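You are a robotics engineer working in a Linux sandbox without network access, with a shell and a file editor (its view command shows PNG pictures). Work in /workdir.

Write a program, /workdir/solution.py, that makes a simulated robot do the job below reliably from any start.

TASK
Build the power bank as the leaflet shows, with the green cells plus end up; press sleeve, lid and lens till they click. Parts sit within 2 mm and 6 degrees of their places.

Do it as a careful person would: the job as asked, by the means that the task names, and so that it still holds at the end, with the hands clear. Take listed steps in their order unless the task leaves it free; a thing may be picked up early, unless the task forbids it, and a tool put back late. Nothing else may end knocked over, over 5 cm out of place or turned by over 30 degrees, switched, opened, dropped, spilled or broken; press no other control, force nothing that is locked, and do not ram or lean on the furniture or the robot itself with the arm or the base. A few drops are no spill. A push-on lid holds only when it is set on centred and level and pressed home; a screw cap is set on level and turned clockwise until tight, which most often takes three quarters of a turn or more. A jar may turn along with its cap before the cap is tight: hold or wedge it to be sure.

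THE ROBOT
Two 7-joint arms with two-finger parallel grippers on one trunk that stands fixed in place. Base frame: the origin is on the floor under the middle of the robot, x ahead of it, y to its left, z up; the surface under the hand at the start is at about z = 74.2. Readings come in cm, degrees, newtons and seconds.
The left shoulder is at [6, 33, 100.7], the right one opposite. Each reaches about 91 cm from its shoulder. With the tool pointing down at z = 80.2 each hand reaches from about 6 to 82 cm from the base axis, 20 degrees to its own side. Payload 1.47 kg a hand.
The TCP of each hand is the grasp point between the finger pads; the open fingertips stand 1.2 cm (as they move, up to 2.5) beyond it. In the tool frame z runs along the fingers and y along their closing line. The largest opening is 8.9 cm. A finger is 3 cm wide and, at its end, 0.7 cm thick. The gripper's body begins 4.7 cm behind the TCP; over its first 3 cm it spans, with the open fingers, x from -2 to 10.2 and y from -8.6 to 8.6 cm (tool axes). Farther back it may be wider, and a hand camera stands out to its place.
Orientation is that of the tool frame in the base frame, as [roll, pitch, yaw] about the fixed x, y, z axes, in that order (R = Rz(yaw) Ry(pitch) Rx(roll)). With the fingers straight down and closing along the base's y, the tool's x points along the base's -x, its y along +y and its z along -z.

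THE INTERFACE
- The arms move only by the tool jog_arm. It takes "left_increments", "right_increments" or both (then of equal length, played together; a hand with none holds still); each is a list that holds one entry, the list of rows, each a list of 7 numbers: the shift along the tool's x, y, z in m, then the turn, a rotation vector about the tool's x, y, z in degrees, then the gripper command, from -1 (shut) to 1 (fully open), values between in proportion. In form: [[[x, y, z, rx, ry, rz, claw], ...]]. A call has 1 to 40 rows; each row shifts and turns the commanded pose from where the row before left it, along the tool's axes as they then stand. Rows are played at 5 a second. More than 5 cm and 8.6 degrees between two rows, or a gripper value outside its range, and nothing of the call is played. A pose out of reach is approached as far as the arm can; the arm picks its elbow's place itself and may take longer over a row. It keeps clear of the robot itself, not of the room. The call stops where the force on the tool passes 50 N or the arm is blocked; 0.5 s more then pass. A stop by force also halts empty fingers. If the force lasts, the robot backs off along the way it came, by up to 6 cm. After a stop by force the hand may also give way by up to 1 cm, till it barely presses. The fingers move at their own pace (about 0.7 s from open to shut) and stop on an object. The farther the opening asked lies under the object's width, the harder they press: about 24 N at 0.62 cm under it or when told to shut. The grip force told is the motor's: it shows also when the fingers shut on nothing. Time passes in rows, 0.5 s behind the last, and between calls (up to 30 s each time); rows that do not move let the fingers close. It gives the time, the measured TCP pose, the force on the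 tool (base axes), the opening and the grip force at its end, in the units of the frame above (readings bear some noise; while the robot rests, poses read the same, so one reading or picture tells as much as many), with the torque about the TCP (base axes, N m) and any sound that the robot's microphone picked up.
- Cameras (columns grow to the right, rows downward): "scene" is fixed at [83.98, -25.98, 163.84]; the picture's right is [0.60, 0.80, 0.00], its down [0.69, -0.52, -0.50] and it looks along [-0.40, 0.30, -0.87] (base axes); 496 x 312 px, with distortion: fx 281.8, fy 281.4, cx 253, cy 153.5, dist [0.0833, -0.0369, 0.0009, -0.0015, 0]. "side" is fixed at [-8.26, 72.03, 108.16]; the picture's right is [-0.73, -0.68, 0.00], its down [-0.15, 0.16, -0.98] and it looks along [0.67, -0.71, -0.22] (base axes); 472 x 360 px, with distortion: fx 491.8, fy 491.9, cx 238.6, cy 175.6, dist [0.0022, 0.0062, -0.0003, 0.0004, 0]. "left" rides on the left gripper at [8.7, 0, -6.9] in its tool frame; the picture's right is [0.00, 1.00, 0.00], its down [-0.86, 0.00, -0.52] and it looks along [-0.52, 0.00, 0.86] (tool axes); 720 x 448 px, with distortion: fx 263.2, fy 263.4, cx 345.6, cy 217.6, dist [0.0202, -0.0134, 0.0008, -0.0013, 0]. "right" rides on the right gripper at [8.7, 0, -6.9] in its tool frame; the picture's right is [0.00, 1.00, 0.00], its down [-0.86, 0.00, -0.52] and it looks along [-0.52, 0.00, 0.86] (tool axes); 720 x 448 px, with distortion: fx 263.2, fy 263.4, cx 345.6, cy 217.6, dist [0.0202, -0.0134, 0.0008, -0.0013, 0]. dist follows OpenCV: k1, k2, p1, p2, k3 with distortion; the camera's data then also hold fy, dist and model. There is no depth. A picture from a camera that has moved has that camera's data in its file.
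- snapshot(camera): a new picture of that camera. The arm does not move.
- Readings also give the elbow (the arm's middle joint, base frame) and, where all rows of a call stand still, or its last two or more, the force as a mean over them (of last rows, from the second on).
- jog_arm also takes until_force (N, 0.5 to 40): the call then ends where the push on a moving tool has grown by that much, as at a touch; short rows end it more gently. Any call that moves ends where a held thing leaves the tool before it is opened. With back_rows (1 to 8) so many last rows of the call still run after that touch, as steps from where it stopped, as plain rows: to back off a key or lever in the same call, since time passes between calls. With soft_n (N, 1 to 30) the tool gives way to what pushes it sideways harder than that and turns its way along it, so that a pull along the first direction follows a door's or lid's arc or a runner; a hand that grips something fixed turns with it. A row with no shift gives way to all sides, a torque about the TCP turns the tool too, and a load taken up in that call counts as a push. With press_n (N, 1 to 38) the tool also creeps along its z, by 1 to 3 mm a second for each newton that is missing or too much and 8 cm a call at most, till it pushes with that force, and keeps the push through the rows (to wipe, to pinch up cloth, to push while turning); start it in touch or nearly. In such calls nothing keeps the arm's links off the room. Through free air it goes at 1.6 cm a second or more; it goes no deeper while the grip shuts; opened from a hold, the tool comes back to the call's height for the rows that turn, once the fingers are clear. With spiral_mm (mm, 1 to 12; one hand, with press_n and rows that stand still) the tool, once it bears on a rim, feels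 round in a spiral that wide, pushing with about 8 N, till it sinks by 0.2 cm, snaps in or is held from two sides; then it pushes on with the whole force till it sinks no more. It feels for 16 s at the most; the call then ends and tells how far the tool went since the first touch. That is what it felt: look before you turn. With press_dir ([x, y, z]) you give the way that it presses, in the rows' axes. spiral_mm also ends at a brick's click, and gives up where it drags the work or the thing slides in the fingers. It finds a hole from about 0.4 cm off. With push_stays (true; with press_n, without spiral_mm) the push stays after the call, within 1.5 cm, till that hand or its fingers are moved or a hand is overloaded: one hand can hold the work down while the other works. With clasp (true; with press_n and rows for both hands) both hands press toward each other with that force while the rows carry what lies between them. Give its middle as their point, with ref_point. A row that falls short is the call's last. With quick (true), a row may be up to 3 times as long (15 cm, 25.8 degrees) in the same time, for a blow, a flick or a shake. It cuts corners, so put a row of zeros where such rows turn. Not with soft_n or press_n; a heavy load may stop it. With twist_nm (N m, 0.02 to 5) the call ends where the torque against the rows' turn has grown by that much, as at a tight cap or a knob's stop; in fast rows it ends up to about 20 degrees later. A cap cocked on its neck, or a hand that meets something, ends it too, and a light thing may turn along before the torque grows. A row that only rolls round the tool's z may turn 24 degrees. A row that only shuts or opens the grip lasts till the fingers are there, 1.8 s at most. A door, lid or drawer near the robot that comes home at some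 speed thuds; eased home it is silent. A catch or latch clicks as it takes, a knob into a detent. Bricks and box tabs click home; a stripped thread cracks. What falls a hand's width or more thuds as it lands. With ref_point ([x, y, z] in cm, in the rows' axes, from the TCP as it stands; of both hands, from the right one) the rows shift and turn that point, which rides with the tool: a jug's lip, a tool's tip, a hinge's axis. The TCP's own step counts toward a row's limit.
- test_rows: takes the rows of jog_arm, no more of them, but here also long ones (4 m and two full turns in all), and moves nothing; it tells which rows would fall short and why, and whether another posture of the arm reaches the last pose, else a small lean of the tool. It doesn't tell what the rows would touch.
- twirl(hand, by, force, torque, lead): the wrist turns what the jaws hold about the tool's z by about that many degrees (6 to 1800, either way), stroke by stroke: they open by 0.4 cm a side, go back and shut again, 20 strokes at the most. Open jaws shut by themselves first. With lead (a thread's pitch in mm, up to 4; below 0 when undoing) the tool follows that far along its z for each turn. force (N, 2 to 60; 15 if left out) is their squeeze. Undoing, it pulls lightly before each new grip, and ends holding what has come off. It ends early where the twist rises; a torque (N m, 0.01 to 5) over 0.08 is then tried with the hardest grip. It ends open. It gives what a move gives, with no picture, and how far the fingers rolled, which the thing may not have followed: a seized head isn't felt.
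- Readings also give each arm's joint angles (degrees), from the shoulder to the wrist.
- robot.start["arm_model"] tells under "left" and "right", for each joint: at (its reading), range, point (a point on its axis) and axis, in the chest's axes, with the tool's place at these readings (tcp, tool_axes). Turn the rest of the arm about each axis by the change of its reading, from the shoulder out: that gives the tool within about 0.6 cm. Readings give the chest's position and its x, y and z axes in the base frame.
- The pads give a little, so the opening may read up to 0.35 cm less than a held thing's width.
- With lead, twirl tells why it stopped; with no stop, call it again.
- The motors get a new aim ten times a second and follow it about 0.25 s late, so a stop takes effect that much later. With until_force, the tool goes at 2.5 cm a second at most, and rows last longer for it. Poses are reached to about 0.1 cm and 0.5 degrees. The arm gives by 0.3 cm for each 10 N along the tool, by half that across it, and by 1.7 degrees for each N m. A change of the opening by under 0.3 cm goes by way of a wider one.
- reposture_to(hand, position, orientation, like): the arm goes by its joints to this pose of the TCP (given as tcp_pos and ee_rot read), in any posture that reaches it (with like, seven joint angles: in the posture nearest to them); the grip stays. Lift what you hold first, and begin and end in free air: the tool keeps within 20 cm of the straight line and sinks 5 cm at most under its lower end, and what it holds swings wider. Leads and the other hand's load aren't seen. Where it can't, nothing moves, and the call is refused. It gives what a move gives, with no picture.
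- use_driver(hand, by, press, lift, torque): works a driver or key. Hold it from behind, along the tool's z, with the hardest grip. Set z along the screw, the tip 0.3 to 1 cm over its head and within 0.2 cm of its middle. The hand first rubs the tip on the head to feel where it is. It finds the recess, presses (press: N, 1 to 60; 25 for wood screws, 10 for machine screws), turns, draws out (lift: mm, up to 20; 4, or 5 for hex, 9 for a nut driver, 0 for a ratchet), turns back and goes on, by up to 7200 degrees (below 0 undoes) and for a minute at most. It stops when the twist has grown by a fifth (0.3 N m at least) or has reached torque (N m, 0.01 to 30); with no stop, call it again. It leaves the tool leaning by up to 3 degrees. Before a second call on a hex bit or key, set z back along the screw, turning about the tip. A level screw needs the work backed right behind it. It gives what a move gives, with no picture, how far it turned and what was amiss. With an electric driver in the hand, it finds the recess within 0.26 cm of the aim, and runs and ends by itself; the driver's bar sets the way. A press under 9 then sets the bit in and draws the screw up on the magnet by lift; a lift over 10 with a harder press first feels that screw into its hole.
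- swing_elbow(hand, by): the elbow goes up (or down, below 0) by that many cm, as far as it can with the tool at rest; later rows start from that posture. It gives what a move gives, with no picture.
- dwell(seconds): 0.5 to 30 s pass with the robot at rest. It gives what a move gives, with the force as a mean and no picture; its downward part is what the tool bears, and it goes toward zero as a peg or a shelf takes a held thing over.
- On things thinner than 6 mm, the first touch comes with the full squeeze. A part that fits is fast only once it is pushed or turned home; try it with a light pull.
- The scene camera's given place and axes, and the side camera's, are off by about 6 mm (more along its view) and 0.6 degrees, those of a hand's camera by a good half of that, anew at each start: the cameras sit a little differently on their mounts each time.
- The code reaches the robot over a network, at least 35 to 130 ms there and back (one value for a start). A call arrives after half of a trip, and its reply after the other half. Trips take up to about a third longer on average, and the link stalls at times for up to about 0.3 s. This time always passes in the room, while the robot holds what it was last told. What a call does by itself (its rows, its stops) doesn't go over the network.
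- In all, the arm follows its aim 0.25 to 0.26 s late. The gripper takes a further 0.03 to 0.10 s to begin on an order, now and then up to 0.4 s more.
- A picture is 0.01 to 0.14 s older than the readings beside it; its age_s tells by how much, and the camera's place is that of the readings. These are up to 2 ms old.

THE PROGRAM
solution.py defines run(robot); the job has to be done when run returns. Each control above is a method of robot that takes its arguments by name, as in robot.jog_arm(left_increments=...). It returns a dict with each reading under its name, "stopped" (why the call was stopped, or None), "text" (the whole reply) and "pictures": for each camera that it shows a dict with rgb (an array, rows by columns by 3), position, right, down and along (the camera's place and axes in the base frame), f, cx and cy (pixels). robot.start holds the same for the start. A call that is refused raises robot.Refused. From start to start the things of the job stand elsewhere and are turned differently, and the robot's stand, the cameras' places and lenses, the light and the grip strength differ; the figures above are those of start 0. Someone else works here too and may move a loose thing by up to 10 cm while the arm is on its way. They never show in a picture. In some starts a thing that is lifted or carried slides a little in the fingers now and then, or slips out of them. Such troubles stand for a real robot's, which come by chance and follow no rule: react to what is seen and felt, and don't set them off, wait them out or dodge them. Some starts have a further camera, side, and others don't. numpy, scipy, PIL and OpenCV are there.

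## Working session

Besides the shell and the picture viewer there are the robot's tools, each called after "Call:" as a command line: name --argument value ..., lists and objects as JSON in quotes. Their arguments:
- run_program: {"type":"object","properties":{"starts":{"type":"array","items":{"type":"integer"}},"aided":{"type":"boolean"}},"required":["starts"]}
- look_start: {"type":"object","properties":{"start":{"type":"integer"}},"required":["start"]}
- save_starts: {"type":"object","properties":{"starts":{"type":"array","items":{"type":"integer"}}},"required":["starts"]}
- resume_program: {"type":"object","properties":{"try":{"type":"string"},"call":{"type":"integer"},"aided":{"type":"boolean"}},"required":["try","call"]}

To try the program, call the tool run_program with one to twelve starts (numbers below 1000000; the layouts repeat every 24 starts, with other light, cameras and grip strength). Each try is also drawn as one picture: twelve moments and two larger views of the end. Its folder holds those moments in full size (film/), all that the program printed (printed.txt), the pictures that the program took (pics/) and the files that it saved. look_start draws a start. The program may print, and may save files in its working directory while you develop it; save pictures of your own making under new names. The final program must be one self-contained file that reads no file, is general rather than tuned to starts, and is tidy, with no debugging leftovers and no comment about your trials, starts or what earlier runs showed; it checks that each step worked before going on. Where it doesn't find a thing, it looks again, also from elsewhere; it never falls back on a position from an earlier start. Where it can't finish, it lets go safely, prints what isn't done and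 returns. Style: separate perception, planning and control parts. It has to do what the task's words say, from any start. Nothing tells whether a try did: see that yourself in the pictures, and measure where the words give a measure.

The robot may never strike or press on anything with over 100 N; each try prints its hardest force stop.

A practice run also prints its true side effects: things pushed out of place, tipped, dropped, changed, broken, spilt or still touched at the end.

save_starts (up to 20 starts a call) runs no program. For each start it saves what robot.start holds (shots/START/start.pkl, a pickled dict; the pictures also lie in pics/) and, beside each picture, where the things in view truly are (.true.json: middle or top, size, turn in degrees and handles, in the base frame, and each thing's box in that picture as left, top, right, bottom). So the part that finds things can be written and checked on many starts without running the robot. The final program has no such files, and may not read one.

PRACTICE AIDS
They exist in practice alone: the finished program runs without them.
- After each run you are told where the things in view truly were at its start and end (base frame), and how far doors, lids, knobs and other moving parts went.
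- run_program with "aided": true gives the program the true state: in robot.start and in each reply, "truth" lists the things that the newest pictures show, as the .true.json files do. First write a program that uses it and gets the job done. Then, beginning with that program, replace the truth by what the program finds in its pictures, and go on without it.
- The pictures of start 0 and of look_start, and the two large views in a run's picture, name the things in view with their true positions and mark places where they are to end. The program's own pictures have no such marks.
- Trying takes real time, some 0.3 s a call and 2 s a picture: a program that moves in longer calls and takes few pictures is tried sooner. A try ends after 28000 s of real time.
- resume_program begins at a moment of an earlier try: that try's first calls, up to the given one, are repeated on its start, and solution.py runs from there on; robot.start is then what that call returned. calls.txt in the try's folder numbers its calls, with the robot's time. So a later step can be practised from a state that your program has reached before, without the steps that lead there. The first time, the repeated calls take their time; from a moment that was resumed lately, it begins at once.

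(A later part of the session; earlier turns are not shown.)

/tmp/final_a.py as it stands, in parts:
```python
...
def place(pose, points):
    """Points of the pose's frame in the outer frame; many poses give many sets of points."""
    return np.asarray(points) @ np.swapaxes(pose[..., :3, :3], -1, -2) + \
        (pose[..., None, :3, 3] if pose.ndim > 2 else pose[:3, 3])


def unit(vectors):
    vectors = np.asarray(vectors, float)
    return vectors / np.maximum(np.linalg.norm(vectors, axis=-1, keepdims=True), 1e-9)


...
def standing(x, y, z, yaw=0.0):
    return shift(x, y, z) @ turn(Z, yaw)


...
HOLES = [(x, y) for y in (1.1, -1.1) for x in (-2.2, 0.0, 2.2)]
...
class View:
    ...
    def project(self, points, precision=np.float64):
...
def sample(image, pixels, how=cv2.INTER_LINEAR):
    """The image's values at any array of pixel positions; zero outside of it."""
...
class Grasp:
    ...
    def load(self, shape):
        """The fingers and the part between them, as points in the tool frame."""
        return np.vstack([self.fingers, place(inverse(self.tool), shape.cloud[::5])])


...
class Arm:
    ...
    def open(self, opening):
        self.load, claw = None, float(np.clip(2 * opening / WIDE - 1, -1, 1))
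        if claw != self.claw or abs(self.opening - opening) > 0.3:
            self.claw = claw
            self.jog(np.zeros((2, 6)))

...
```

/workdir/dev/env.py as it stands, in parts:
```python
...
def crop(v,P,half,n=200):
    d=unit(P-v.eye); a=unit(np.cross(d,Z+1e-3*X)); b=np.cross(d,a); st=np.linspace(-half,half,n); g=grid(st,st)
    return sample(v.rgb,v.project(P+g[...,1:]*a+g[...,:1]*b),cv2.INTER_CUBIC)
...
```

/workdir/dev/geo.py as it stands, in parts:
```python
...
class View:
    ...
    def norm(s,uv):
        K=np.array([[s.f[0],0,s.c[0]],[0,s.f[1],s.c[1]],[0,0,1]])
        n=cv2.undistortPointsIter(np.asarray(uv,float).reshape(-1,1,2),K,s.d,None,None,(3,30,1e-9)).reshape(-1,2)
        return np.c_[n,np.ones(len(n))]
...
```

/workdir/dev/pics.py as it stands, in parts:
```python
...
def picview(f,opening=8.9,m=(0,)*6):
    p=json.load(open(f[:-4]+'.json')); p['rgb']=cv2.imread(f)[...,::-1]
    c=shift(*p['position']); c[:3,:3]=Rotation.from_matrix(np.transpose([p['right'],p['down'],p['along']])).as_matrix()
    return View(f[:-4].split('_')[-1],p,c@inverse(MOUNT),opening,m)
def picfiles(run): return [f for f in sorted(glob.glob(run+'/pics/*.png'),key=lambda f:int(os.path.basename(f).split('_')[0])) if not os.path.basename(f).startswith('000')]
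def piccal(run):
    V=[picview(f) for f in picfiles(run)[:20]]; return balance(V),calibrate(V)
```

```bash
cd /workdir && sed -n 1,420p solution.py
```

```text
"""Builds the power bank of the leaflet: foot, six green cells, cap, board, sleeve, lid, lens.

The file has five parts: geometry, the shapes of the things, perception, planning and control.
Lengths are in cm and angles in degrees. A pose is a 4 x 4 matrix, in the base frame unless
its name says otherwise. A part's own frame lies in the middle of its underside, with x along
its long side and its front towards -y.
"""
import copy
import functools
import itertools
from dataclasses import dataclass, field, replace

import cv2
import numpy as np
from scipy import ndimage
from scipy.spatial import ConvexHull
from scipy.spatial.transform import Rotation

# ======================================================================================
# Geometry
# ======================================================================================

GROUND = 74.2
BARE_TABLE = GROUND - 0.2
X, Y, Z = np.eye(3)


def shift(x=0.0, y=0.0, z=0.0):
    pose = np.eye(4)
    pose[:3, 3] = x, y, z
    return pose


def turn(axis, degrees):
    pose = np.eye(4)
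    pose[:3, :3] = Rotation.from_rotvec(np.multiply(axis, degrees), degrees=True).as_matrix()
    return pose


def motion(steps):
    """The poses for rows of three shifts and a rotation vector in degrees."""
    steps = np.asarray(steps, float)
    poses = np.zeros(steps.shape[:-1] + (4, 4))
    poses[..., :3, :3] = Rotation.from_rotvec(steps[..., 3:], degrees=True).as_matrix()
    poses[..., :3, 3] = steps[..., :3]
    poses[..., 3, 3] = 1
    return poses


def step_of(pose):
    """The inverse of motion() for one pose."""
    return np.r_[pose[:3, 3], Rotation.from_matrix(pose[:3, :3]).as_rotvec(degrees=True)]


def inverse(pose):
    return np.linalg.inv(pose)


def place(pose, points):
    """Points of the pose's frame in the outer frame; many poses give many sets of points."""
    return np.asarray(points) @ np.swapaxes(pose[..., :3, :3], -1, -2) + \
        (pose[..., None, :3, 3] if pose.ndim > 2 else pose[:3, 3])


def unit(vectors):
    vectors = np.asarray(vectors, float)
    return vectors / np.maximum(np.linalg.norm(vectors, axis=-1, keepdims=True), 1e-9)


def wrap(degrees):
    return (degrees + 180) % 360 - 180


def yaw_of(pose):
    return np.degrees(np.arctan2(pose[1, 0], pose[0, 0]))


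def tilt_of(pose):
    return np.degrees(np.arccos(np.clip(pose[2, 2], -1, 1)))


def apart(a, b):
    """The distance of two poses as seen from above."""
    return float(np.linalg.norm(a[:2, 3] - b[:2, 3]))


def angle_between(a, b):
    return float(np.linalg.norm(step_of(inverse(a) @ b)[3:]))


def untwisted(pose, like):
    """The pose turned about its own z, to come as near as it can to another."""
    seen = like[:3, :3].T @ pose[:3, :3]
    return pose @ turn(Z, np.degrees(np.arctan2(seen[0, 1] - seen[1, 0], seen[0, 0] + seen[1, 1])))


def upon(face):
    """The turn that takes z into another direction."""
    axis = np.cross(Z, face) + 1e-8 * X
    return turn(unit(axis), np.degrees(np.arccos(np.clip(face[2], -1, 1))))


def standing(x, y, z, yaw=0.0):
    return shift(x, y, z) @ turn(Z, yaw)


def pointing_down(x, y, z, yaw, pitch=0.0, roll=0.0):
    """A tool pose. At yaw 0 the camera is on the robot's side; pitch lowers the camera."""
    return standing(x, y, z, yaw) @ turn(Y, -pitch) @ turn(X, roll) @ np.diag([-1.0, 1, -1, 1])


def grid(*axes):
    return np.stack(np.meshgrid(*axes, indexing="ij"), -1)


def ramp(values, zero, one):
    return np.clip((values - zero) / (one - zero), 0, 1)


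# ======================================================================================
# Shapes
# ======================================================================================

WIDE = 8.9
PAD = 1.5


def fingertip(opening):
    """How far the fingertips stand beyond the TCP: they swing on links as they open."""
    return np.sqrt(5.5 ** 2 - (opening / 2 - 0.885) ** 2) - 3.0


def block(near, far, spacing):
    """Points on the skin of a solid between two rectangles (x0, x1, y0, y1, z)."""
    near, far = np.array(near, float), np.array(far, float)
    spans = [max(r[1] - r[0] for r in (near, far)), max(r[3] - r[2] for r in (near, far)),
             np.abs(far - near).max()]
    shares = grid(*(np.linspace(0, 1, int(np.ceil(span / spacing)) + 1) for span in spans))
    shares = shares[((shares == 0) | (shares == 1)).any(-1)]
    r = near + shares[:, 2:] * (far - near)
    return np.c_[r[:, 0] + shares[:, 0] * (r[:, 1] - r[:, 0]),
                 r[:, 2] + shares[:, 1] * (r[:, 3] - r[:, 2]), r[:, 4]]


def finger_pieces(opening):
    """Both fingers with their links, as convex clouds of points in the tool frame."""
    y, tip = opening / 2, fingertip(opening)
    out, back = 5.5 + 0.37 * opening, -3.6 - 0.33 * opening
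    one = [block((-PAD, PAD, y, y + 0.7, tip), (-PAD, PAD, y, y + 0.8, tip - 4.6), 0.5),
           block((-0.9, 0.9, y + 0.7, y + 1.4, tip - 0.9),
                 (-0.9, 0.9, y + 0.7, y + 1.4, tip - 4.6), 0.7),
           block((-1.45, 1.45, y + 0.2, y + 1.7, tip - 4.0),
                 (-1.45, 1.45, min(y, 3.0), out, back), 0.9),
           block((-0.8, 0.8, 4.0, out, back), (-0.8, 0.8, 4.0, 5.5, back - 3), 1.0)]
    return one + [piece * [1, -1, 1] for piece in one]


PALM = block((-2.0, 2.6, -4.6, 4.6, -4.4), (-2.3, 3.1, -5.4, 5.4, -6.0), 1.0)
BODY = np.vstack([
    PALM,
    block((-2.3, 3.1, -5.4, 5.4, -6.0), (-3.8, 3.9, -4.8, 4.8, -17.0), 1.3),
    block((-5.7, -3.2, -1.8, 1.8, -7.7), (-5.7, -3.2, -1.8, 1.8, -12.5), 1.0),
    block((7.4, 11.2, -1.6, 1.6, -6.0), (7.4, 11.2, -1.6, 1.6, -10.0), 1.0),
    block((7.0, 8.5, -0.6, 0.6, -8.2), (3.5, 4.5, -0.6, 0.6, -11.5), 1.0),
    block((-5.0, 5.0, -5.0, 5.0, -17.0), (-9.0, 9.0, -9.0, 9.0, -27.0), 2.5)])

# Colours of faces that look up, in a picture that is scaled to give the mat its own colour.
PALETTE = {"mat": (70, 115, 90), "white": (200, 200, 190), "metal": (160, 160, 160),
           "grey": (60, 60, 60), "black": (15, 15, 15), "green": (85, 185, 90),
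           "pcb": (42, 100, 58), "yellow": (200, 140, 35), "orange": (185, 90, 40),
           "blue": (40, 65, 125)}
COLOURS = list(PALETTE)


@dataclass(frozen=True)
class Prism:
    """An upright solid with rounded corners, or a hollow; `on` is the colour around it."""
    x: float
    y: float
    half_x: float
    half_y: float
    corner: float
    bottom: float
    top: float
    colour: str
    on: str = "mat"
    hollow: bool = False

    def moved(self, x, y, z):
        return replace(self, x=self.x + x, y=self.y + y, bottom=self.bottom + z, top=self.top + z)

    def covers(self, x, y):
        dx = np.maximum(np.abs(x - self.x) - self.half_x + self.corner, 0)
        dy = np.maximum(np.abs(y - self.y) - self.half_y + self.corner, 0)
        return dx * dx + dy * dy <= self.corner ** 2

    def centre_of_corner(self, outward):
        core = np.array([self.half_x, self.half_y]) - self.corner
        return np.array([self.x, self.y]) + np.sign(outward) * core

    def outline(self, spacing=0.22):
        """Points round the prism as seen from above, and their outward directions."""
        count = 4 * int(np.pi * self.corner / 2 / spacing + 0.45)
        angles = (np.arange(count) + 0.5) * 2 * np.pi / max(count, 1)
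        outward = np.c_[np.cos(angles), np.sin(angles)]
        points = [self.centre_of_corner(outward) + self.corner * outward]
        normals = [outward]
        half = np.array([self.half_x, self.half_y])
        for axis, sign in itertools.product((0, 1), (1, -1)):
            straight = half[1 - axis] - self.corner
            along = np.linspace(-straight, straight, int(2 * straight / spacing) + 2)[1:-1]
            normal = sign * np.eye(2)[axis]
            points.append([self.x, self.y] + normal * half + np.outer(along, np.eye(2)[1 - axis]))
            normals.append(np.tile(normal, (len(along), 1)))
        return np.vstack(points), np.vstack(normals)


def disc(x, y, radius, bottom, top, colour, on="mat", hollow=False):
    return Prism(x, y, radius, radius, radius, bottom, top, colour, on, hollow)


UPRIGHT, ON_SIDE, ON_END = np.eye(4), turn(X, 90), turn(Y, 90)
FALLS = [*itertools.product((25, 65, 90, 115, 155, 180), [0]),
         *itertools.product((0, 90, 180), (1.2, 2.3)), *itertools.product((0, 180), (7.3, 8.8))]


class Shape:
    """What a part looks like from any side, and the room it takes.

    `mark` is the place of a triangle on its front; `rests` are the attitudes and the heights
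    over the mat in which it is looked for, and `falls` those that a fall may leave it in.
    """

    CELL = 0.05

    def __init__(self, name, prisms, mark=None, rests=((UPRIGHT, 0),)):
        self.name, self.prisms, self.mark, self.rests = name, prisms, mark, rests
        self.colour = COLOURS.index(prisms[0].colour)
        self.round = all(p.x == p.y == 0 and p.corner == p.half_x for p in prisms)
        self.twofold = abs(sum(p.y for p in prisms)) < 0.01
        spins = range(0, 90 if self.round else 180 if self.twofold else 360, 90)
        self.falls = [(turn(X, lean) @ turn(Z, spin), lift) for lean, lift in FALLS
                      for spin in spins if lean % 180 or not spin]
        self.half = np.max([(abs(p.x) + p.half_x, abs(p.y) + p.half_y) for p in prisms], 0)
        self.height = max(p.top for p in prisms)
        self.middle = Z * self.height / 2
        self.end_for_end = shift(z=self.height) @ turn(X, 180)
        self.radius = np.linalg.norm([*self.half, self.height / 2])
        self.origin = -np.r_[self.half, 0] - 3.5 * self.CELL
        x, y, z = (np.arange(low, high + 0.2, self.CELL)
                   for low, high in zip(self.origin, [*self.half, self.height]))
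        self.voxels = np.zeros((len(x), len(y), len(z)), np.uint8)
        for p in prisms:
            low, high = np.searchsorted(z, [p.bottom, p.top + p.hollow / 10])
            layers = self.voxels[:, :, low:high]
            layers[p.covers(x[:, None], y)] = 0 if p.hollow else COLOURS.index(p.colour) + 1
        solid = self.voxels > 0
        where = np.argwhere(solid & ~ndimage.binary_erosion(solid))
        where = where[where.sum(1) % 3 == 0]
        self.skin = self.origin + where * self.CELL
        self.skin_colours = self.voxels[tuple(where.T)] - 1
        self.cloud = self.skin[np.unique(where // 5, axis=0, return_index=True)[1]]
        self.hull = self.skin[ConvexHull(self.skin).vertices]
        self.templates = {}

    def contains(self, points):
        index = np.rint((points - self.origin) / self.CELL).astype(int)
        index = np.clip(index, 0, np.array(self.voxels.shape) - 1)
        return self.voxels[index[..., 0], index[..., 1], index[..., 2]] > 0

    def resting(self, attitude, lift=0.0):
        """The pose in which it lies on the mat in that attitude, its middle over the origin."""
        turned = attitude @ shift(*-self.middle)
        return shift(z=GROUND + lift - place(turned, self.hull)[:, 2].min()) @ turned

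    def face_up(self, pose):
        """The direction, in its own frame, that is upward in the rest nearest to a pose."""
        up = pose[2, :3]
        if self.round and abs(up[2]) < 0.7:
            return unit(up * [1, 1, 0])
        return np.where(np.arange(3) == np.abs(up).argmax(), np.sign(up), 0)

    def template(self, towards):
        """Points seen from a direction, and their colours (-1 for those beside the part)."""
        towards = tuple(np.rint(4 * unit(towards)).astype(int))
        if towards not in self.templates:
            ahead = unit(towards)
            right = unit(np.cross(ahead, [0.31, 0.17, 0.05]))
            cell = 0.15
            size = int(2 * self.radius / cell) + 12
            order = np.argsort(self.skin @ ahead)
            basis = np.array([right, np.cross(ahead, right)])
            at = np.rint((self.skin[order] - self.middle) @ basis.T / cell).astype(int) + size // 2
            nearest = np.full((size, size), -1)
            nearest[at[:, 0], at[:, 1]] = order
            gap, source = ndimage.distance_transform_edt(nearest < 0, return_indices=True)
            offset = np.moveaxis(np.indices((size, size)) - source, 0, -1) * cell
            chosen = nearest[source[0], source[1]]
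            points = self.skin[chosen] + offset @ basis
            colours = np.where(gap == 0, self.skin_colours[chosen].astype(int), -1)
            inner = ndimage.binary_erosion(nearest >= 0)
            rim = inner & ~ndimage.binary_erosion(inner, iterations=3)
            groups = [((gap > 0.9) & (gap < 3), -1)]
            groups += [(zone & (colours == colour), colour) for colour in range(len(COLOURS))
                       for zone in (rim, inner & ~rim)]
            rows = []
            for group, colour in groups:
                if group.sum() > 3:
                    count = int(min(group.sum(), 2.6 * np.sqrt(group.sum())))
                    rows.append(np.c_[np.random.default_rng(0).permutation(points[group])[:count],
                                      np.full(count, colour)])
            rows = np.vstack(rows)
            self.templates[towards] = rows[:, :3], rows[:, 3].astype(int)
        return self.templates[towards]

    def probes(self, rest):
        """Points that show from above and aslant in a rest, by their colour; and a ring round."""
        ways = [Z, 1.3 * Z + X, 1.3 * Z - X, 1.3 * Z + Y, 1.3 * Z - Y]
        templates = [self.template(way @ rest[:3, :3]) for way in ways]
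        points, colours = (np.concatenate(column) for column in zip(*templates))
        random = np.random.default_rng(0)
        groups = {colour: random.permutation(points[colours == colour])[
            :int(2.5 * np.sqrt((colours == colour).sum()))] for colour in set(colours) - {-1}}
        ring = templates[0][0][templates[0][1] < 0]
        nearest = self.cloud[np.linalg.norm(ring[:, None] - self.cloud, axis=-1).argmin(1)]
        away = (ring - nearest) @ rest[:3, :3].T * [1, 1, 0]
        return groups, ring + 0.5 * unit(away) @ rest[:3, :3]

    def edges(self, eye):
        """The edges that show from a place.

        Returns points, tangents, outward directions, the normals of the faces within, the
        prisms' numbers, and whether the prism's own wall shows beyond the edge.
        """
        rows = []
        for number, p in enumerate(self.prisms):
            if p.colour == p.on:
                continue
            flat, normal = p.outline()
            outward = np.c_[normal, 0 * normal[:, 0]]
            tall = p.top - p.bottom > 0.3 and not p.hollow
            front = (((eye[:2] - flat) * normal).sum(1) > 0) & tall
            ends = [(p.top, Z), (p.bottom, -Z)]
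            for level, up in ends if tall else [ends[int(eye[2] < p.bottom)]]:
                points = np.c_[flat, np.full(len(flat), level)]
                face, axial = (eye - points[0]) @ up > 0, np.tile(up, (len(flat), 1))
                wall = (unit(eye - points) * outward).sum(1) * (p.top - p.bottom) > 0.2
                probes = points + 0.08 * (outward * (-1 if p.hollow else 1) + (up if face else Z))
                rows.append(np.c_[points, np.cross(Z, outward), outward if face else axial,
                                  axial if face else outward, probes, np.full(len(flat), number),
                                  front & face][~front | wall & (p.half_x > 1) if face else front])
            to_eye = eye[:2] - [p.x, p.y]
            if p.top - p.bottom > 1.2 and not p.hollow and np.linalg.norm(to_eye) > 2 * p.half_x:
                levels = np.arange(p.bottom + 0.3, p.top - 0.2, 0.25)
                for sign in (1, -1):
                    centre = p.centre_of_corner(sign * np.array([-to_eye[1], to_eye[0]]))
                    line = eye[:2] - centre
                    angle = np.arctan2(line[1], line[0]) + \
                        sign * np.arccos(p.corner / np.linalg.norm(line))
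                    out = np.array([np.cos(angle), np.sin(angle), 0])
                    rows += [[np.r_[point, Z, out, out, point + 0.08 * out, number, 0]]
                             for point in np.r_[centre, 0] + p.corner * out + np.outer(levels, Z)]
        rows = np.vstack(rows)
        probes = rows[:, 12:15]
        march = probes + unit(eye - probes) * np.arange(0, 2 * self.radius, 0.1)[:, None, None]
        rows = rows[~self.contains(march).any(0)]
        return *np.split(rows[:, :12], 4, axis=1), rows[:, 15].astype(int), rows[:, 16] > 0


HOLES = [(x, y) for y in (1.1, -1.1) for x in (-2.2, 0.0, 2.2)]
FOOT = Shape("foot", [Prism(0, 0, 3.5, 2.4, 0.45, 0, 3.6, "black"),
                      Prism(0, 0, 3.8, 2.7, 0.7, 0.1, 0.75, "black"),
                      Prism(0, 0, 3.45, 2.35, 0.45, 3.5, 3.6, "grey", "grey")]
             + [disc(x, y, 0.96, 0.75, 3.55, "black", "grey", True) for x, y in HOLES]
             + [disc(x, y, 0.49, 0.7, 0.85, "metal", "black") for x, y in HOLES],
             mark=(0, -2.4, 1.9))
CELL = Shape("green cell", [disc(0, 0, 0.9, 0, 6.4, "green"),
                            disc(0, 0, 0.66, 6.33, 6.44, "white", "green")],
             rests=[(UPRIGHT, 0), (ON_END, -0.1), (turn(Y, 62), -0.1)])
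CELL_PACK = Shape("cells", [prism.moved(x, y, 0) for x, y in HOLES for prism in CELL.prisms])
CAP = Shape("cap", [Prism(0, 0, 3.5, 2.4, 0.45, 0, 1.08, "yellow"),
                    Prism(0, 0, 3.15, 2.15, 0.1, 1.08, 1.35, "yellow", "yellow"),
                    Prism(0, 0, 3.0, 2.0, 0.1, 1.08, 1.35, "yellow", "yellow", True)]
            + [Prism(0, y, 2.6, 0.35, 0.03, 1.0, 1.1, "metal", "yellow") for y in (-1.1, 1.1)]
            + [disc(x, y, 0.96, 0, 0.6, "black", "yellow", True) for x, y in HOLES])
BOARD = Shape("board", [Prism(0, 0, 2.93, 1.93, 0.2, 0, 0.1, "pcb"),
                        disc(0, 0.8, 0.52, 0.1, 0.27, "white", "pcb"),
                        disc(0, 0.8, 0.22, 0.2, 0.29, "yellow", "white"),
                        Prism(-2.0, 0.89, 0.63, 0.63, 0.2, 0.1, 0.61, "grey", "pcb"),
                        disc(2.1, 0.9, 0.37, 0.1, 0.88, "blue", "pcb")]
              + [Prism(x, -1.03, 0.71, 0.37, 0.05, bottom, top, colour, "pcb")
                 for x in (-1.6, 1.6)
                 for bottom, top, colour in ((0.1, 1.2, "pcb"), (1.2, 1.29, "metal"))],
              rests=[(UPRIGHT, 0), (UPRIGHT, 0.6), (UPRIGHT, 1.2)])
SLEEVE = Shape("sleeve", [Prism(0, 0, 3.8, 2.7, 0.7, 0, 7.7, "blue"),
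                          Prism(0, 0, 3.54, 2.44, 0.5, 0, 7.7, "black", "blue", True)],
               mark=(0, -2.7, 1.2), rests=[(UPRIGHT, 0), (ON_SIDE, 0), (ON_END, 0)])
LID = Shape("lid", [Prism(0, 0, 3.82, 2.72, 0.72, 0.3, 1.0, "white"),
                    Prism(0, 0, 3.52, 2.42, 0.45, 0.3, 0.7, "grey", "white", True),
                    disc(0, 0.8, 0.9, 0.78, 1.0, "black", "white", True)]
            + [prism for sign in (-1, 1) for prism in (
                Prism(1.6 * sign, -1.0, 0.71, 0.36, 0.03, 0.78, 1.0, "black", "white", True),
                Prism(3.44 * sign, 0, 0.07, 1.4, 0.03, 0, 0.8, "white", "white"),
                Prism(0, 2.34 * sign, 2.1, 0.07, 0.03, 0, 0.8, "white", "white"))])
LENS = Shape("lens", [disc(0, 0, 1.2, 0.6, 1.43, "orange"), disc(0, 0, 0.88, 0, 0.6, "orange"),
                      disc(0, 0, 0.93, 1.35, 1.44, "metal", "orange")])

RACK_HOLES = [(x, y) for x in (-7.2, -2.4, 2.4, 7.2) for y in (-2.4, 2.4)]
RACK = Shape("rack", [Prism(0, 0, 9.5, 4.6, 0.1, 0, 2.3, "white")]
             + [disc(x, y, 0.98, 0.5, 2.3, "grey", "white", True) for x, y in RACK_HOLES])
LEAFLET_WIDTH, LEAFLET_HEIGHT, LEAFLET_LEAN = 42.0, 27.0, 66.0


@dataclass(frozen=True)
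class Step:
    """One part's place in the foot's frame, and how it gets there.

    At `entry` over its seat it begins to fit into or round the others. It is let go `drop` over
    its seat, or else pressed down with `force`. A part that the fingers hold off its middle
    would tip on a rim, so only those with `feel` are pushed about to find their way in.
```

Call:
run_program --starts '[54,55,56,57,58,59]'

```text
start 54: the program ran to its end; ended at 794 s after 502 calls; force stops 0; side effects: none; picture: runs/038_start54/film.png
truly, at the start (base frame, cm): power bank foot middle [45.5, 2.9, 76.0], turned 175.0 degrees; green cell middle [48.0, 36.9, 76.2], turned -130.0 degrees; green cell middle [42.6, 25.1, 77.4], turned -95.0 degrees; green cell middle [51.6, 8.5, 77.4], turned 174.0 degrees; green cell middle [61.3, 26.1, 77.4], turned 108.0 degrees; green cell middle [55.3, 18.0, 77.9], turned -88.0 degrees; green cell middle [54.4, -1.0, 77.4], turned 88.0 degrees; yellow contact cap middle [61.4, -3.4, 74.9], turned 104.0 degrees; green charger board middle [53.5, -18.2, 75.8], turned 12.0 degrees; blue sleeve middle [66.7, -18.8, 78.0], turned -89.0 degrees; white top lid middle [55.3, -17.6, 74.7], turned -102.0 degrees; orange torch lens middle [37.8, -9.4, 74.9], turned -149.0 degrees; parts stand middle [43.5, -25.0, 74.8], turned -90.0 degrees; rusty cell middle [50.5, 17.8, 77.9], turned -88.0 degrees; rusty cell middle [55.1, 22.8, 77.9], turned -88.0 degrees; cell rack middle [52.8, 20.3, 75.3], turned -88.0 degrees
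truly, at the end (base frame, cm): power bank foot middle [43.3, 0.9, 76.0], turned -91.0 degrees; green cell middle [42.2, -1.3, 78.2], turned -42.0 degrees; green cell middle [42.3, 3.2, 78.2], turned 65.0 degrees; green cell middle [44.4, 0.9, 78.2], turned -15.0 degrees; green cell middle [42.2, 0.9, 78.2], turned -106.0 degrees; green cell middle [44.4, -1.3, 78.2], turned 46.0 degrees; green cell middle [44.5, 3.1, 78.2], turned -107.0 degrees; yellow contact cap middle [43.3, 0.9, 81.4], turned -91.0 degrees; green charger board middle [43.3, 0.9, 82.4], turned -91.0 degrees; blue sleeve middle [43.3, 0.9, 78.9], turned -91.0 degrees; white top lid middle [43.3, 0.9, 82.9], turned -91.0 degrees; orange torch lens middle [44.1, 0.9, 83.6], turned -163.0 degrees; cross screwdriver middle [49.5, 40.0, 75.5], turned 0.0 degrees; parts stand middle [43.5, -25.0, 74.8], turned -90.0 degrees; blue face plate middle [49.5, 52.0, 74.6], turned 0.0 degrees; rusty cell middle [55.1, 22.8, 77.9], turned -88.0 degrees
The power bank is built.

start 55: the program ran to its end; ended at 893 s after 571 calls; force stops 0; side effects: none; picture: runs/038_start55/film.png
truly, at the start (base frame, cm): power bank foot middle [45.0, 16.6, 76.0], turned -121.0 degrees; green cell middle [38.8, 26.2, 77.4], turned 153.0 degrees; green cell middle [54.1, 17.9, 77.9], turned -90.0 degrees; green cell middle [39.1, -3.4, 77.4], turned 180.0 degrees; green cell middle [65.0, 19.7, 77.4], turned -25.0 degrees; green cell middle [66.9, -3.2, 77.4], turned -83.0 degrees; green cell middle [60.2, 2.2, 77.4], turned 105.0 degrees; yellow contact cap middle [41.3, -20.6, 74.9], turned -27.0 degrees; green charger board middle [45.7, -11.0, 74.8], turned -10.0 degrees; blue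 sleeve middle [62.0, -35.5, 78.0], turned 138.0 degrees; white top lid middle [58.9, -8.6, 74.7], turned -95.0 degrees; orange torch lens middle [46.3, -5.4, 74.9], turned 142.0 degrees; rusty cell middle [54.1, 13.1, 77.9], turned -90.0 degrees; rusty cell middle [58.9, 17.9, 77.9], turned -90.0 degrees; cell rack middle [56.5, 15.5, 75.3], turned -90.0 degrees; parts stand middle [48.5, -30.0, 74.8], turned -90.0 degrees
truly, at the end (base frame, cm): power bank foot middle [44.2, 5.1, 76.0], turned -89.0 degrees; green cell middle [43.0, 7.3, 78.2], turned -43.0 degrees; green cell middle [45.3, 5.1, 78.2], turned 137.0 degrees; green cell middle [45.2, 7.3, 78.2], turned -14.0 degrees; green cell middle [43.2, 2.9, 78.2], turned 140.0 degrees; green cell middle [43.1, 5.1, 78.2], turned 76.0 degrees; green cell middle [45.4, 3.0, 78.2], turned -104.0 degrees; yellow contact cap middle [44.2, 5.1, 81.4], turned 92.0 degrees; green charger board middle [44.2, 5.1, 82.4], turned -88.0 degrees; blue sleeve middle [44.2, 5.1, 78.9], turned -88.0 degrees; white top lid middle [44.2, 5.1, 82.9], turned -88.0 degrees; orange torch lens middle [45.0, 5.1, 83.6], turned 80.0 degrees; parts stand middle [48.5, -30.0, 74.8], turned -90.0 degrees; cross screwdriver middle [54.5, 35.0, 75.5], turned 0.0 degrees; blue face plate middle [54.5, 47.0, 74.6], turned 0.0 degrees; rusty cell middle [58.9, 17.9, 77.9], turned -90.0 degrees
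Looking again, as the sleeve has left the fingers.
The power bank is built.

start 56: the program ran to its end; ended at 892 s after 581 calls; force stops 0; side effects: none; picture: runs/038_start56/film.png
truly, at the start (base frame, cm): power bank foot middle [70.7, 23.8, 76.0], turned -35.0 degrees; green cell middle [45.9, 28.5, 77.4], turned 103.0 degrees; green cell middle [49.6, 37.5, 77.4], turned 180.0 degrees; green cell middle [59.3, 6.9, 77.4], turned 17.0 degrees; green cell middle [71.6, 42.7, 74.9], turned 2.0 degrees; green cell middle [69.6, 14.5, 77.4], turned -71.0 degrees; green cell middle [64.8, 7.2, 77.4], turned 121.0 degrees; yellow contact cap middle [47.0, -5.8, 74.9], turned 104.0 degrees; green charger board middle [50.1, -5.2, 75.9], turned -165.0 degrees; blue sleeve middle [64.8, -6.4, 78.0], turned 131.0 degrees; white top lid middle [71.9, 6.0, 74.7], turned -115.0 degrees; orange torch lens middle [41.2, 2.6, 74.9], turned 124.0 degrees; rusty cell middle [54.1, 23.1, 77.9], turned -90.0 degrees; rusty cell middle [58.9, 27.9, 77.9], turned -90.0 degrees; parts stand middle [48.5, -20.0, 74.8], turned -90.0 degrees; cell rack middle [56.5, 25.5, 75.3], turned -90.0 degrees
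truly, at the end (base frame, cm): power bank foot middle [49.7, 7.8, 76.0], turned -87.0 degrees; green cell middle [48.5, 10.0, 78.2], turned -102.0 degrees; green cell middle [48.6, 7.7, 78.2], turned -42.0 degrees; green cell middle [50.7, 10.1, 78.2], turned -163.0 degrees; green cell middle [48.7, 5.6, 78.2], turned 124.0 degrees; green cell middle [50.9, 5.7, 78.2], turned 79.0 degrees; green cell middle [50.8, 7.8, 78.2], turned -72.0 degrees; yellow contact cap middle [49.7, 7.8, 81.4], turned -87.0 degrees; green charger board middle [49.7, 7.8, 82.4], turned -87.0 degrees; blue sleeve middle [49.7, 7.8, 78.9], turned -87.0 degrees; white top lid middle [49.7, 7.8, 82.9], turned -87.0 degrees; orange torch lens middle [50.5, 7.9, 83.6], turned 139.0 degrees; cross screwdriver middle [54.5, 45.0, 75.5], turned 0.0 degrees; rusty cell middle [54.1, 23.1, 77.9], turned -90.0 degrees; parts stand middle [48.5, -20.0, 74.8], turned -90.0 degrees; rusty cell middle [58.9, 27.9, 77.9], turned -90.0 degrees
The power bank is built.

start 57: the program ran to its end; ended at 894 s after 538 calls; force stops 0; side effects: none; picture: runs/038_start57/film.png
truly, at the start (base frame, cm): power bank foot middle [69.5, -9.0, 76.0], turned 22.0 degrees; green cell middle [57.7, 31.5, 74.9], turned -30.0 degrees; green cell middle [45.1, 23.7, 77.4], turned 21.0 degrees; green cell middle [53.9, 0.6, 77.4], turned 80.0 degrees; green cell middle [72.7, 11.5, 77.4], turned 42.0 degrees; green cell middle [71.7, 15.7, 77.4], turned -53.0 degrees; green cell middle [60.2, 0.5, 77.4], turned 131.0 degrees; yellow contact cap middle [41.5, 11.3, 74.9], turned -124.0 degrees; green charger board middle [47.1, 3.0, 74.8], turned -177.0 degrees; blue sleeve middle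 [57.9, -9.2, 78.0], turned -64.0 degrees; white top lid middle [70.6, -22.0, 74.7], turned 109.0 degrees; orange torch lens middle [43.8, -17.3, 74.9], turned -141.0 degrees; rusty cell middle [54.1, 13.1, 77.9], turned -90.0 degrees; parts stand middle [48.5, -30.0, 74.8], turned -90.0 degrees; rusty cell middle [58.9, 17.9, 77.9], turned -90.0 degrees; cell rack middle [56.5, 15.5, 75.3], turned -90.0 degrees
truly, at the end (base frame, cm): power bank foot middle [45.4, -7.1, 76.0], turned -85.0 degrees; green cell middle [44.5, -9.4, 78.2], turned 86.0 degrees; green cell middle [46.6, -9.1, 78.2], turned 177.0 degrees; green cell middle [46.3, -4.8, 78.2], turned -99.0 degrees; green cell middle [44.3, -7.2, 78.2], turned 17.0 degrees; green cell middle [44.1, -5.0, 78.2], turned 18.0 degrees; green cell middle [46.4, -6.9, 78.2], turned -70.0 degrees; yellow contact cap middle [45.4, -7.1, 81.4], turned 95.0 degrees; green charger board middle [45.4, -7.0, 82.4], turned -85.0 degrees; blue sleeve middle [45.4, -7.1, 78.9], turned -85.0 degrees; white top lid middle [45.4, -7.1, 82.9], turned -85.0 degrees; orange torch lens middle [46.2, -7.0, 83.6], turned 156.0 degrees; parts stand middle [48.5, -30.0, 74.8], turned -90.0 degrees; cross screwdriver middle [54.5, 35.0, 75.5], turned 2.0 degrees; blue face plate middle [54.5, 47.0, 74.6], turned 0.0 degrees; rusty cell middle [58.9, 17.9, 77.9], turned -90.0 degrees
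The power bank is built.

start 58: the program ran to its end; ended at 734 s after 468 calls; force stops 0; side effects: none; picture: runs/038_start58/film.png
truly, at the start (base frame, cm): power bank foot middle [45.7, -0.5, 76.0], turned -11.0 degrees; green cell middle [44.2, 31.5, 77.4], turned -59.0 degrees; green cell middle [44.1, 18.6, 77.4], turned 143.0 degrees; green cell middle [61.0, -7.1, 77.4], turned 37.0 degrees; green cell middle [67.1, 29.1, 77.4], turned 165.0 degrees; green cell middle [67.2, 18.1, 77.4], turned -7.0 degrees; green cell middle [58.9, 3.9, 77.4], turned -52.0 degrees; yellow contact cap middle [70.1, -6.8, 74.9], turned -129.0 degrees; green charger board middle [39.7, -12.0, 74.8], turned 107.0 degrees; blue sleeve middle [69.2, 10.8, 78.0], turned -147.0 degrees; white top lid middle [59.0, -25.2, 74.7], turned -145.0 degrees; orange torch lens middle [50.2, -12.2, 74.9], turned 69.0 degrees; rusty cell middle [54.1, 23.1, 77.9], turned -90.0 degrees; rusty cell middle [58.9, 27.9, 77.9], turned -90.0 degrees; cell rack middle [56.5, 25.5, 75.3], turned -90.0 degrees; parts stand middle [48.5, -20.0, 74.8], turned -90.0 degrees
truly, at the end (base frame, cm): power bank foot middle [48.1, 0.0, 76.0], turned -91.0 degrees; green cell middle [47.1, 0.0, 78.2], turned 98.0 degrees; green cell middle [49.2, -2.2, 78.2], turned -62.0 degrees; green cell middle [49.3, 0.0, 78.2], turned -165.0 degrees; green cell middle [47.0, -2.2, 78.2], turned -47.0 degrees; green cell middle [47.1, 2.2, 78.2], turned 133.0 degrees; green cell middle [49.3, 2.2, 78.2], turned 104.0 degrees; yellow contact cap middle [48.2, 0.0, 81.4], turned 89.0 degrees; green charger board middle [48.1, 0.0, 82.4], turned -92.0 degrees; blue sleeve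 middle [48.2, 0.0, 78.9], turned -92.0 degrees; white top lid middle [48.2, 0.0, 82.9], turned -92.0 degrees; orange torch lens middle [49.0, 0.0, 83.6], turned 10.0 degrees; cross screwdriver middle [54.5, 45.0, 75.5], turned 0.0 degrees; rusty cell middle [54.1, 23.1, 77.9], turned -90.0 degrees; parts stand middle [48.5, -20.0, 74.8], turned -90.0 degrees; rusty cell middle [58.9, 27.9, 77.9], turned -90.0 degrees
The power bank is built.

start 59: the program ran to its end; ended at 932 s after 572 calls; force stops 0; side effects: none; picture: runs/038_start59/film.png
truly, at the start (base frame, cm): power bank foot middle [65.3, -8.7, 76.0], turned -32.0 degrees; green cell middle [50.0, 20.0, 77.4], turned -104.0 degrees; green cell middle [43.9, 12.2, 77.4], turned 80.0 degrees; green cell middle [49.4, -26.5, 77.4], turned 144.0 degrees; green cell middle [73.6, 19.5, 77.4], turned 142.0 degrees; green cell middle [61.6, 7.4, 77.9], turned -89.0 degrees; green cell middle [59.3, -25.0, 77.4], turned -159.0 degrees; yellow contact cap middle [46.3, -6.2, 74.9], turned 101.0 degrees; green charger board middle [57.7, -39.4, 75.6], turned -40.0 degrees; blue sleeve middle [77.0, -39.0, 78.0], turned 106.0 degrees; white top lid middle [67.2, -21.9, 74.7], turned 68.0 degrees; orange torch lens middle [42.8, 5.4, 74.9], turned -117.0 degrees; rusty cell middle [56.8, 7.3, 77.9], turned -89.0 degrees; rusty cell middle [61.6, 12.2, 77.9], turned -89.0 degrees; cell rack middle [59.2, 9.7, 75.3], turned -89.0 degrees; parts stand middle [53.8, -39.6, 74.8], turned -126.0 degrees
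truly, at the end (base frame, cm): power bank foot middle [58.9, -8.7, 76.0], turned -89.0 degrees; green cell middle [57.8, -8.7, 78.2], turned -138.0 degrees; green cell middle [57.7, -6.5, 78.2], turned 74.0 degrees; green cell middle [60.1, -10.8, 78.2], turned -70.0 degrees; green cell middle [57.8, -10.9, 78.2], turned 119.0 degrees; green cell middle [60.0, -8.7, 78.2], turned 46.0 degrees; green cell middle [60.0, -6.4, 78.2], turned -13.0 degrees; yellow contact cap middle [58.9, -8.7, 81.4], turned -89.0 degrees; green charger board middle [58.9, -8.6, 82.4], turned -89.0 degrees; blue sleeve middle [58.9, -8.7, 78.9], turned -89.0 degrees; white top lid middle [58.9, -8.7, 82.9], turned -89.0 degrees; orange torch lens middle [59.7, -8.6, 83.6], turned -114.0 degrees; blue face plate middle [54.5, 42.0, 74.6], turned 0.0 degrees; cross screwdriver middle [54.5, 30.0, 75.5], turned 0.0 degrees; parts stand middle [53.8, -39.6, 74.8], turned -126.0 degrees; plate screw middle [43.0, 65.0, 75.6], turned -90.0 degrees
Looking again, as the cap does not show where it should be.
The power bank is built.
```

```bash
cd /workdir && md5sum solution.py && ls runs | tail -8 && ls runs/038_start54 && ls runs/038_start54/pics | wc -l && ls runs/038_start54/pics | tail -5 && cat dev/pics.py && cat dev/plus.py && cat dev/env.py
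```

```text
25275074eb37c1fff599278560131258  solution.py
037_start51
037_start53
038_start54
038_start55
038_start56
038_start57
038_start58
038_start59
calls.txt
film
film.png
pics
printed.txt
solution.py
232
534_right.png
540_right.json
540_right.png
545_right.json
545_right.png
"""views from the pics folder of a run without recorder"""
from env import *
import json,os
MOUNT=shift(8.7,0,-6.9); MOUNT[:3,:3]=Rotation.from_matrix(np.transpose([[0,1,0],[-.857,0,-.515],[-.515,0,.857]])).as_matrix()
def picview(f,opening=8.9,m=(0,)*6):
    p=json.load(open(f[:-4]+'.json')); p['rgb']=cv2.imread(f)[...,::-1]
    c=shift(*p['position']); c[:3,:3]=Rotation.from_matrix(np.transpose([p['right'],p['down'],p['along']])).as_matrix()
    return View(f[:-4].split('_')[-1],p,c@inverse(MOUNT),opening,m)
def picfiles(run): return [f for f in sorted(glob.glob(run+'/pics/*.png'),key=lambda f:int(os.path.basename(f).split('_')[0])) if not os.path.basename(f).startswith('000')]
def piccal(run):
    V=[picview(f) for f in picfiles(run)[:20]]; return balance(V),calibrate(V)
"""python dev/plus.py runs/X... : the cells' tops after the sixth is in, one row per run -> dev/m.png"""
from env import *
import re
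tiles=[]
for run in sys.argv[1:]:
    tr=open(run+'/trace.txt').read().split('\n')
    n=[int(l.split()[0][1:]) for l in tr if ' SITS green cell' in l][-1]
    pos=[l for l in tr if 'MOVE cap' in l and '>' in l][-1]
    L=load(run,False); ks=[i for i,(a,k,r) in enumerate(L) if a=='snapshot' and i<=n][-1:]; del L
    v=list(runviews(run,ks).values())[0]
    m=re.search(r'> \(([-\d.]+),([-\d.]+)',pos); P=np.array([float(m[1]),float(m[2]),81.35])
    im=np.uint8(np.clip(np.float32(crop(v,P,4.2,300))*v.gain*0.95,0,255)); im=np.ascontiguousarray(im)
    cv2.putText(im,run.split('start')[1],(4,20),0,0.7,(255,255,0),2); tiles.append(im)
while len(tiles)%4: tiles.append(tiles[0]*0)
cv2.imwrite('dev/m.png',np.vstack([np.hstack(tiles[k:k+4]) for k in range(0,len(tiles),4)])[...,::-1])
import sys,time,pickle,glob; sys.path.insert(0,'dev')
from logs import *
exec(''.join(open(f).read() for f in sorted(glob.glob("src/[a-z]_*.py"))))
np.set_printoptions(precision=2,suppress=True,linewidth=170)
SH={'cell rack':RACK,'board':BOARD,'foot':FOOT,'sleeve':SLEEVE,'cap':CAP,'lid':LID,'lens':LENS,'green cell':CELL}
def tool_of(r,c):
    T=shift(*r[c+'_tcp_pos']); T[:3,:3]=Rotation.from_euler('xyz',r[c+'_ee_rot'],degrees=True).as_matrix(); return T
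def views(s):
    CAL=pickle.load(open('dev/cal.pkl','rb'))
    sh=shots(rundir(s)); V=[View(c,p,tool_of(r,c),r[c+'_gripper_width'],m) for (c,p,r,t),m in zip(sh,CAL[s])]
    g=balance(V[:20])
    for v in V[20:]: v.develop(g[v.side])
    return V,truth(sh)
def crop(v,P,half,n=200):
    d=unit(P-v.eye); a=unit(np.cross(d,Z+1e-3*X)); b=np.cross(d,a); st=np.linspace(-half,half,n); g=grid(st,st)
    return sample(v.rgb,v.project(P+g[...,1:]*a+g[...,:1]*b),cv2.INTER_CUBIC)
def overlay(v,shape,pose,n=360,half=None):
    c=v.project(place(pose,shape.middle)); r=(half or shape.radius*1.15)*v.focal[0]/max(((place(pose,shape.middle)-v.eye)@v.pose[:3,2]),1)*1.1
    k=n/(2*r); st=(np.arange(n)-n/2)/k; g=grid(st,st)[...,::-1]+c
    im=np.clip(sample(np.float32(v.rgb),g,cv2.INTER_CUBIC)*v.gain*1.15,0,255); im[~v.sees(g)]*=[1,.6,.6]; im=np.ascontiguousarray(np.uint8(im))
    O=Outline(shape,pose,v); pts=O.points; nr,off,w,cl=O.measure(pose,2); px=v.project(place(pose,pts))
    for p,a,o,ww in zip(px,nr,off,w):
        q=(p-c)*k+n/2; cv2.circle(im,(int(round(q[0])),int(round(q[1]))),1,(255,0,255) if ww>0.2 else (0,0,255),-1)
    return np.ascontiguousarray(im[::-1,::-1])
def err(shape,pose,T):
    c=place(pose,shape.middle); key=[k for k in SH if SH[k] is shape][0]
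    C=[t for t in T if key in t['name']]
    if not C: return None
    t=min(C,key=lambda t:np.linalg.norm(c-t['centre']))
    return t,c-t['centre'],0 if shape.round else wrap(yaw_of(pose)-t['yaw']),tilt_of(pose)-t['tilt']
def runviews(run,want=None):
    """views by call number, with truth"""
    L=load(run,False); last=L[0][2]; raw={}
    for i,(n,k,r) in enumerate(L):
        if not isinstance(r,dict): continue
        if n=='snapshot': raw[i]=(k['camera'],r['pictures'][k['camera']],last,r.get('truth'))
        elif 'left_tcp_pos' in r: last=r
    def mk(i,m=(0,)*6):
        c,p,r,t=raw[i]; p=dict(p); p['rgb']=cv2.imdecode(p['rgb'],1); v=View(c,p,tool_of(r,c),r[c+'_gripper_width'],m); v.truth=t; return v
    import os
    if not os.path.exists(run+'/cal.pkl'):
        V=[mk(i) for i in list(raw)[:20]]; pickle.dump((balance(V),calibrate(V)),open(run+'/cal.pkl','wb'))
    g,m=pickle.load(open(run+'/cal.pkl','rb')); out={}
    for i in want or raw:
        out[i]=mk(i,m[raw[i][0]]); out[i].develop(g[raw[i][0]])
    return out
def replay(run,a,b,upset=(),first=62):
    """scene and planner from the snapshots between two calls (nothing built)"""
    L=load('runs/'+run,False); st=L[0][2]; ks=[i for i,(n,k,r) in enumerate(L) if n=='snapshot' and a<=i<=b]; del L
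    V=list(runviews('runs/'+run,ks).values()); S=Scene(); S.upset=set(upset); S.read(V)
    chest=shift(*st['chest position']); chest[:3,:3]=np.transpose(st['chest axes'])
    return S,Planner(S,{h:Kinematics(st['arm_model'][h],chest) for h in SIDES}),V
def freeze(S): return S.mat,S.clutter,[(t.shape.name,t.pose,t.quality) for t in S.things],S.leaflet
def thaw(run,z):
    BY={s.name:s for s in SH.values()}
    with open('runs/'+run+'/log.pkl','rb') as f: st=pickle.load(f)[2]
    chest=shift(*st['chest position']); chest[:3,:3]=np.transpose(st['chest axes'])
    S=Scene(); S.mat,S.clutter,th,S.leaflet=z; th=[Thing(BY[n],p,q) for n,p,q in th]; S.racks,S.loose=th[:1],th[1:]
    return S,Planner(S,{h:Kinematics(st['arm_model'][h],chest) for h in SIDES})
def desc(T): return '(%.0f,%.0f y%.0f t%.0f)'%(T[0,3],T[1,3],wrap(yaw_of(T)+180),180-tilt_of(T))
```

```bash
cd /workdir && cat > dev/plus2.py <<'EOF'
"""python dev/plus2.py run:x,y,yaw ... : best picture of the six tops (final builds) -> dev/m.png"""
from pics import *
tiles=[]
for a in sys.argv[1:]:
    run,p=a.split(':'); x,y,yaw=map(float,p.split(',')); run='runs/'+run
    g,m=piccal(run); T=standing(x,y,81.37,yaw); best=(-1,None)
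    ang=np.linspace(0,2*np.pi,16,endpoint=False); ring=np.c_[np.cos(ang),np.sin(ang),0*ang]
    for f in picfiles(run):
        side=f[:-4].split('_')[-1]
        if side not in m: continue
        pj=json.load(open(f[:-4]+'.json')); d=np.array(pj['position'])-T[:3,3]
        if np.linalg.norm(d)>24 or unit(d)[2]<0.5 or -unit(d)@pj['along']<0.6: continue
        v=picview(f,m=m[side]); im=np.float32(v.rgb)*g[side]; s=[]
        for hx,hy in HOLES:
            w=sample(im,v.project(place(T,ring*0.5+[hx,hy,0]))[None])[0]; gr=sample(im,v.project(place(T,ring*0.8+[hx,hy,0]))[None])[0]
            s.append(np.median(w.min(1))/200*np.clip(np.median(gr[:,1]-gr[:,0])/60,0,1))
        sc=min(s)*(1+5/np.linalg.norm(d))
        if sc>best[0]: best=(sc,v,f,g[side])
    sc,v,f,gain=best; print(f,round(sc,2))
    im=np.ascontiguousarray(np.uint8(np.clip(np.float32(crop(v,T[:3,3],4.2,330))*gain*0.95,0,255)))
    cv2.putText(im,run.split('start')[1],(4,20),0,0.7,(255,255,0),2); tiles.append(im)
while len(tiles)%3: tiles.append(tiles[0]*0)
cv2.imwrite('dev/m.png',np.vstack([np.hstack(tiles[k:k+3]) for k in range(0,len(tiles),3)])[...,::-1])
EOF
python dev/plus2.py 038_start54:43.3,0.9,-91 038_start55:44.2,5.1,-88 038_start56:49.7,7.8,-87 038_start57:45.4,-7.1,-85 038_start58:48.2,0,-92 038_start59:58.9,-8.7,-89; for s in 54 55 56 57 58 59; do echo $s $(grep -ci -E "click|snap" runs/038_start$s/calls.txt) $(grep -ci thud runs/038_start$s/calls.txt); done; sed -n 100,103p runs/038_start54/calls.txt | cut -c1-300
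```

```text
runs/038_start54/pics/385_right.png 1.12
runs/038_start55/pics/358_right.png 0.6
runs/038_start56/pics/438_left.png 1.18
runs/038_start57/pics/409_left.png 0.83
runs/038_start58/pics/351_right.png 0.93
runs/038_start59/pics/330_right.png 0.49
54 112 0
55 129 0
56 132 0
57 116 0
58 103 0
59 138 0
100 203.8 s reposture_to
101 204.9 s dwell
102 205.0 s snapshot
103 207.1 s jog_arm
```

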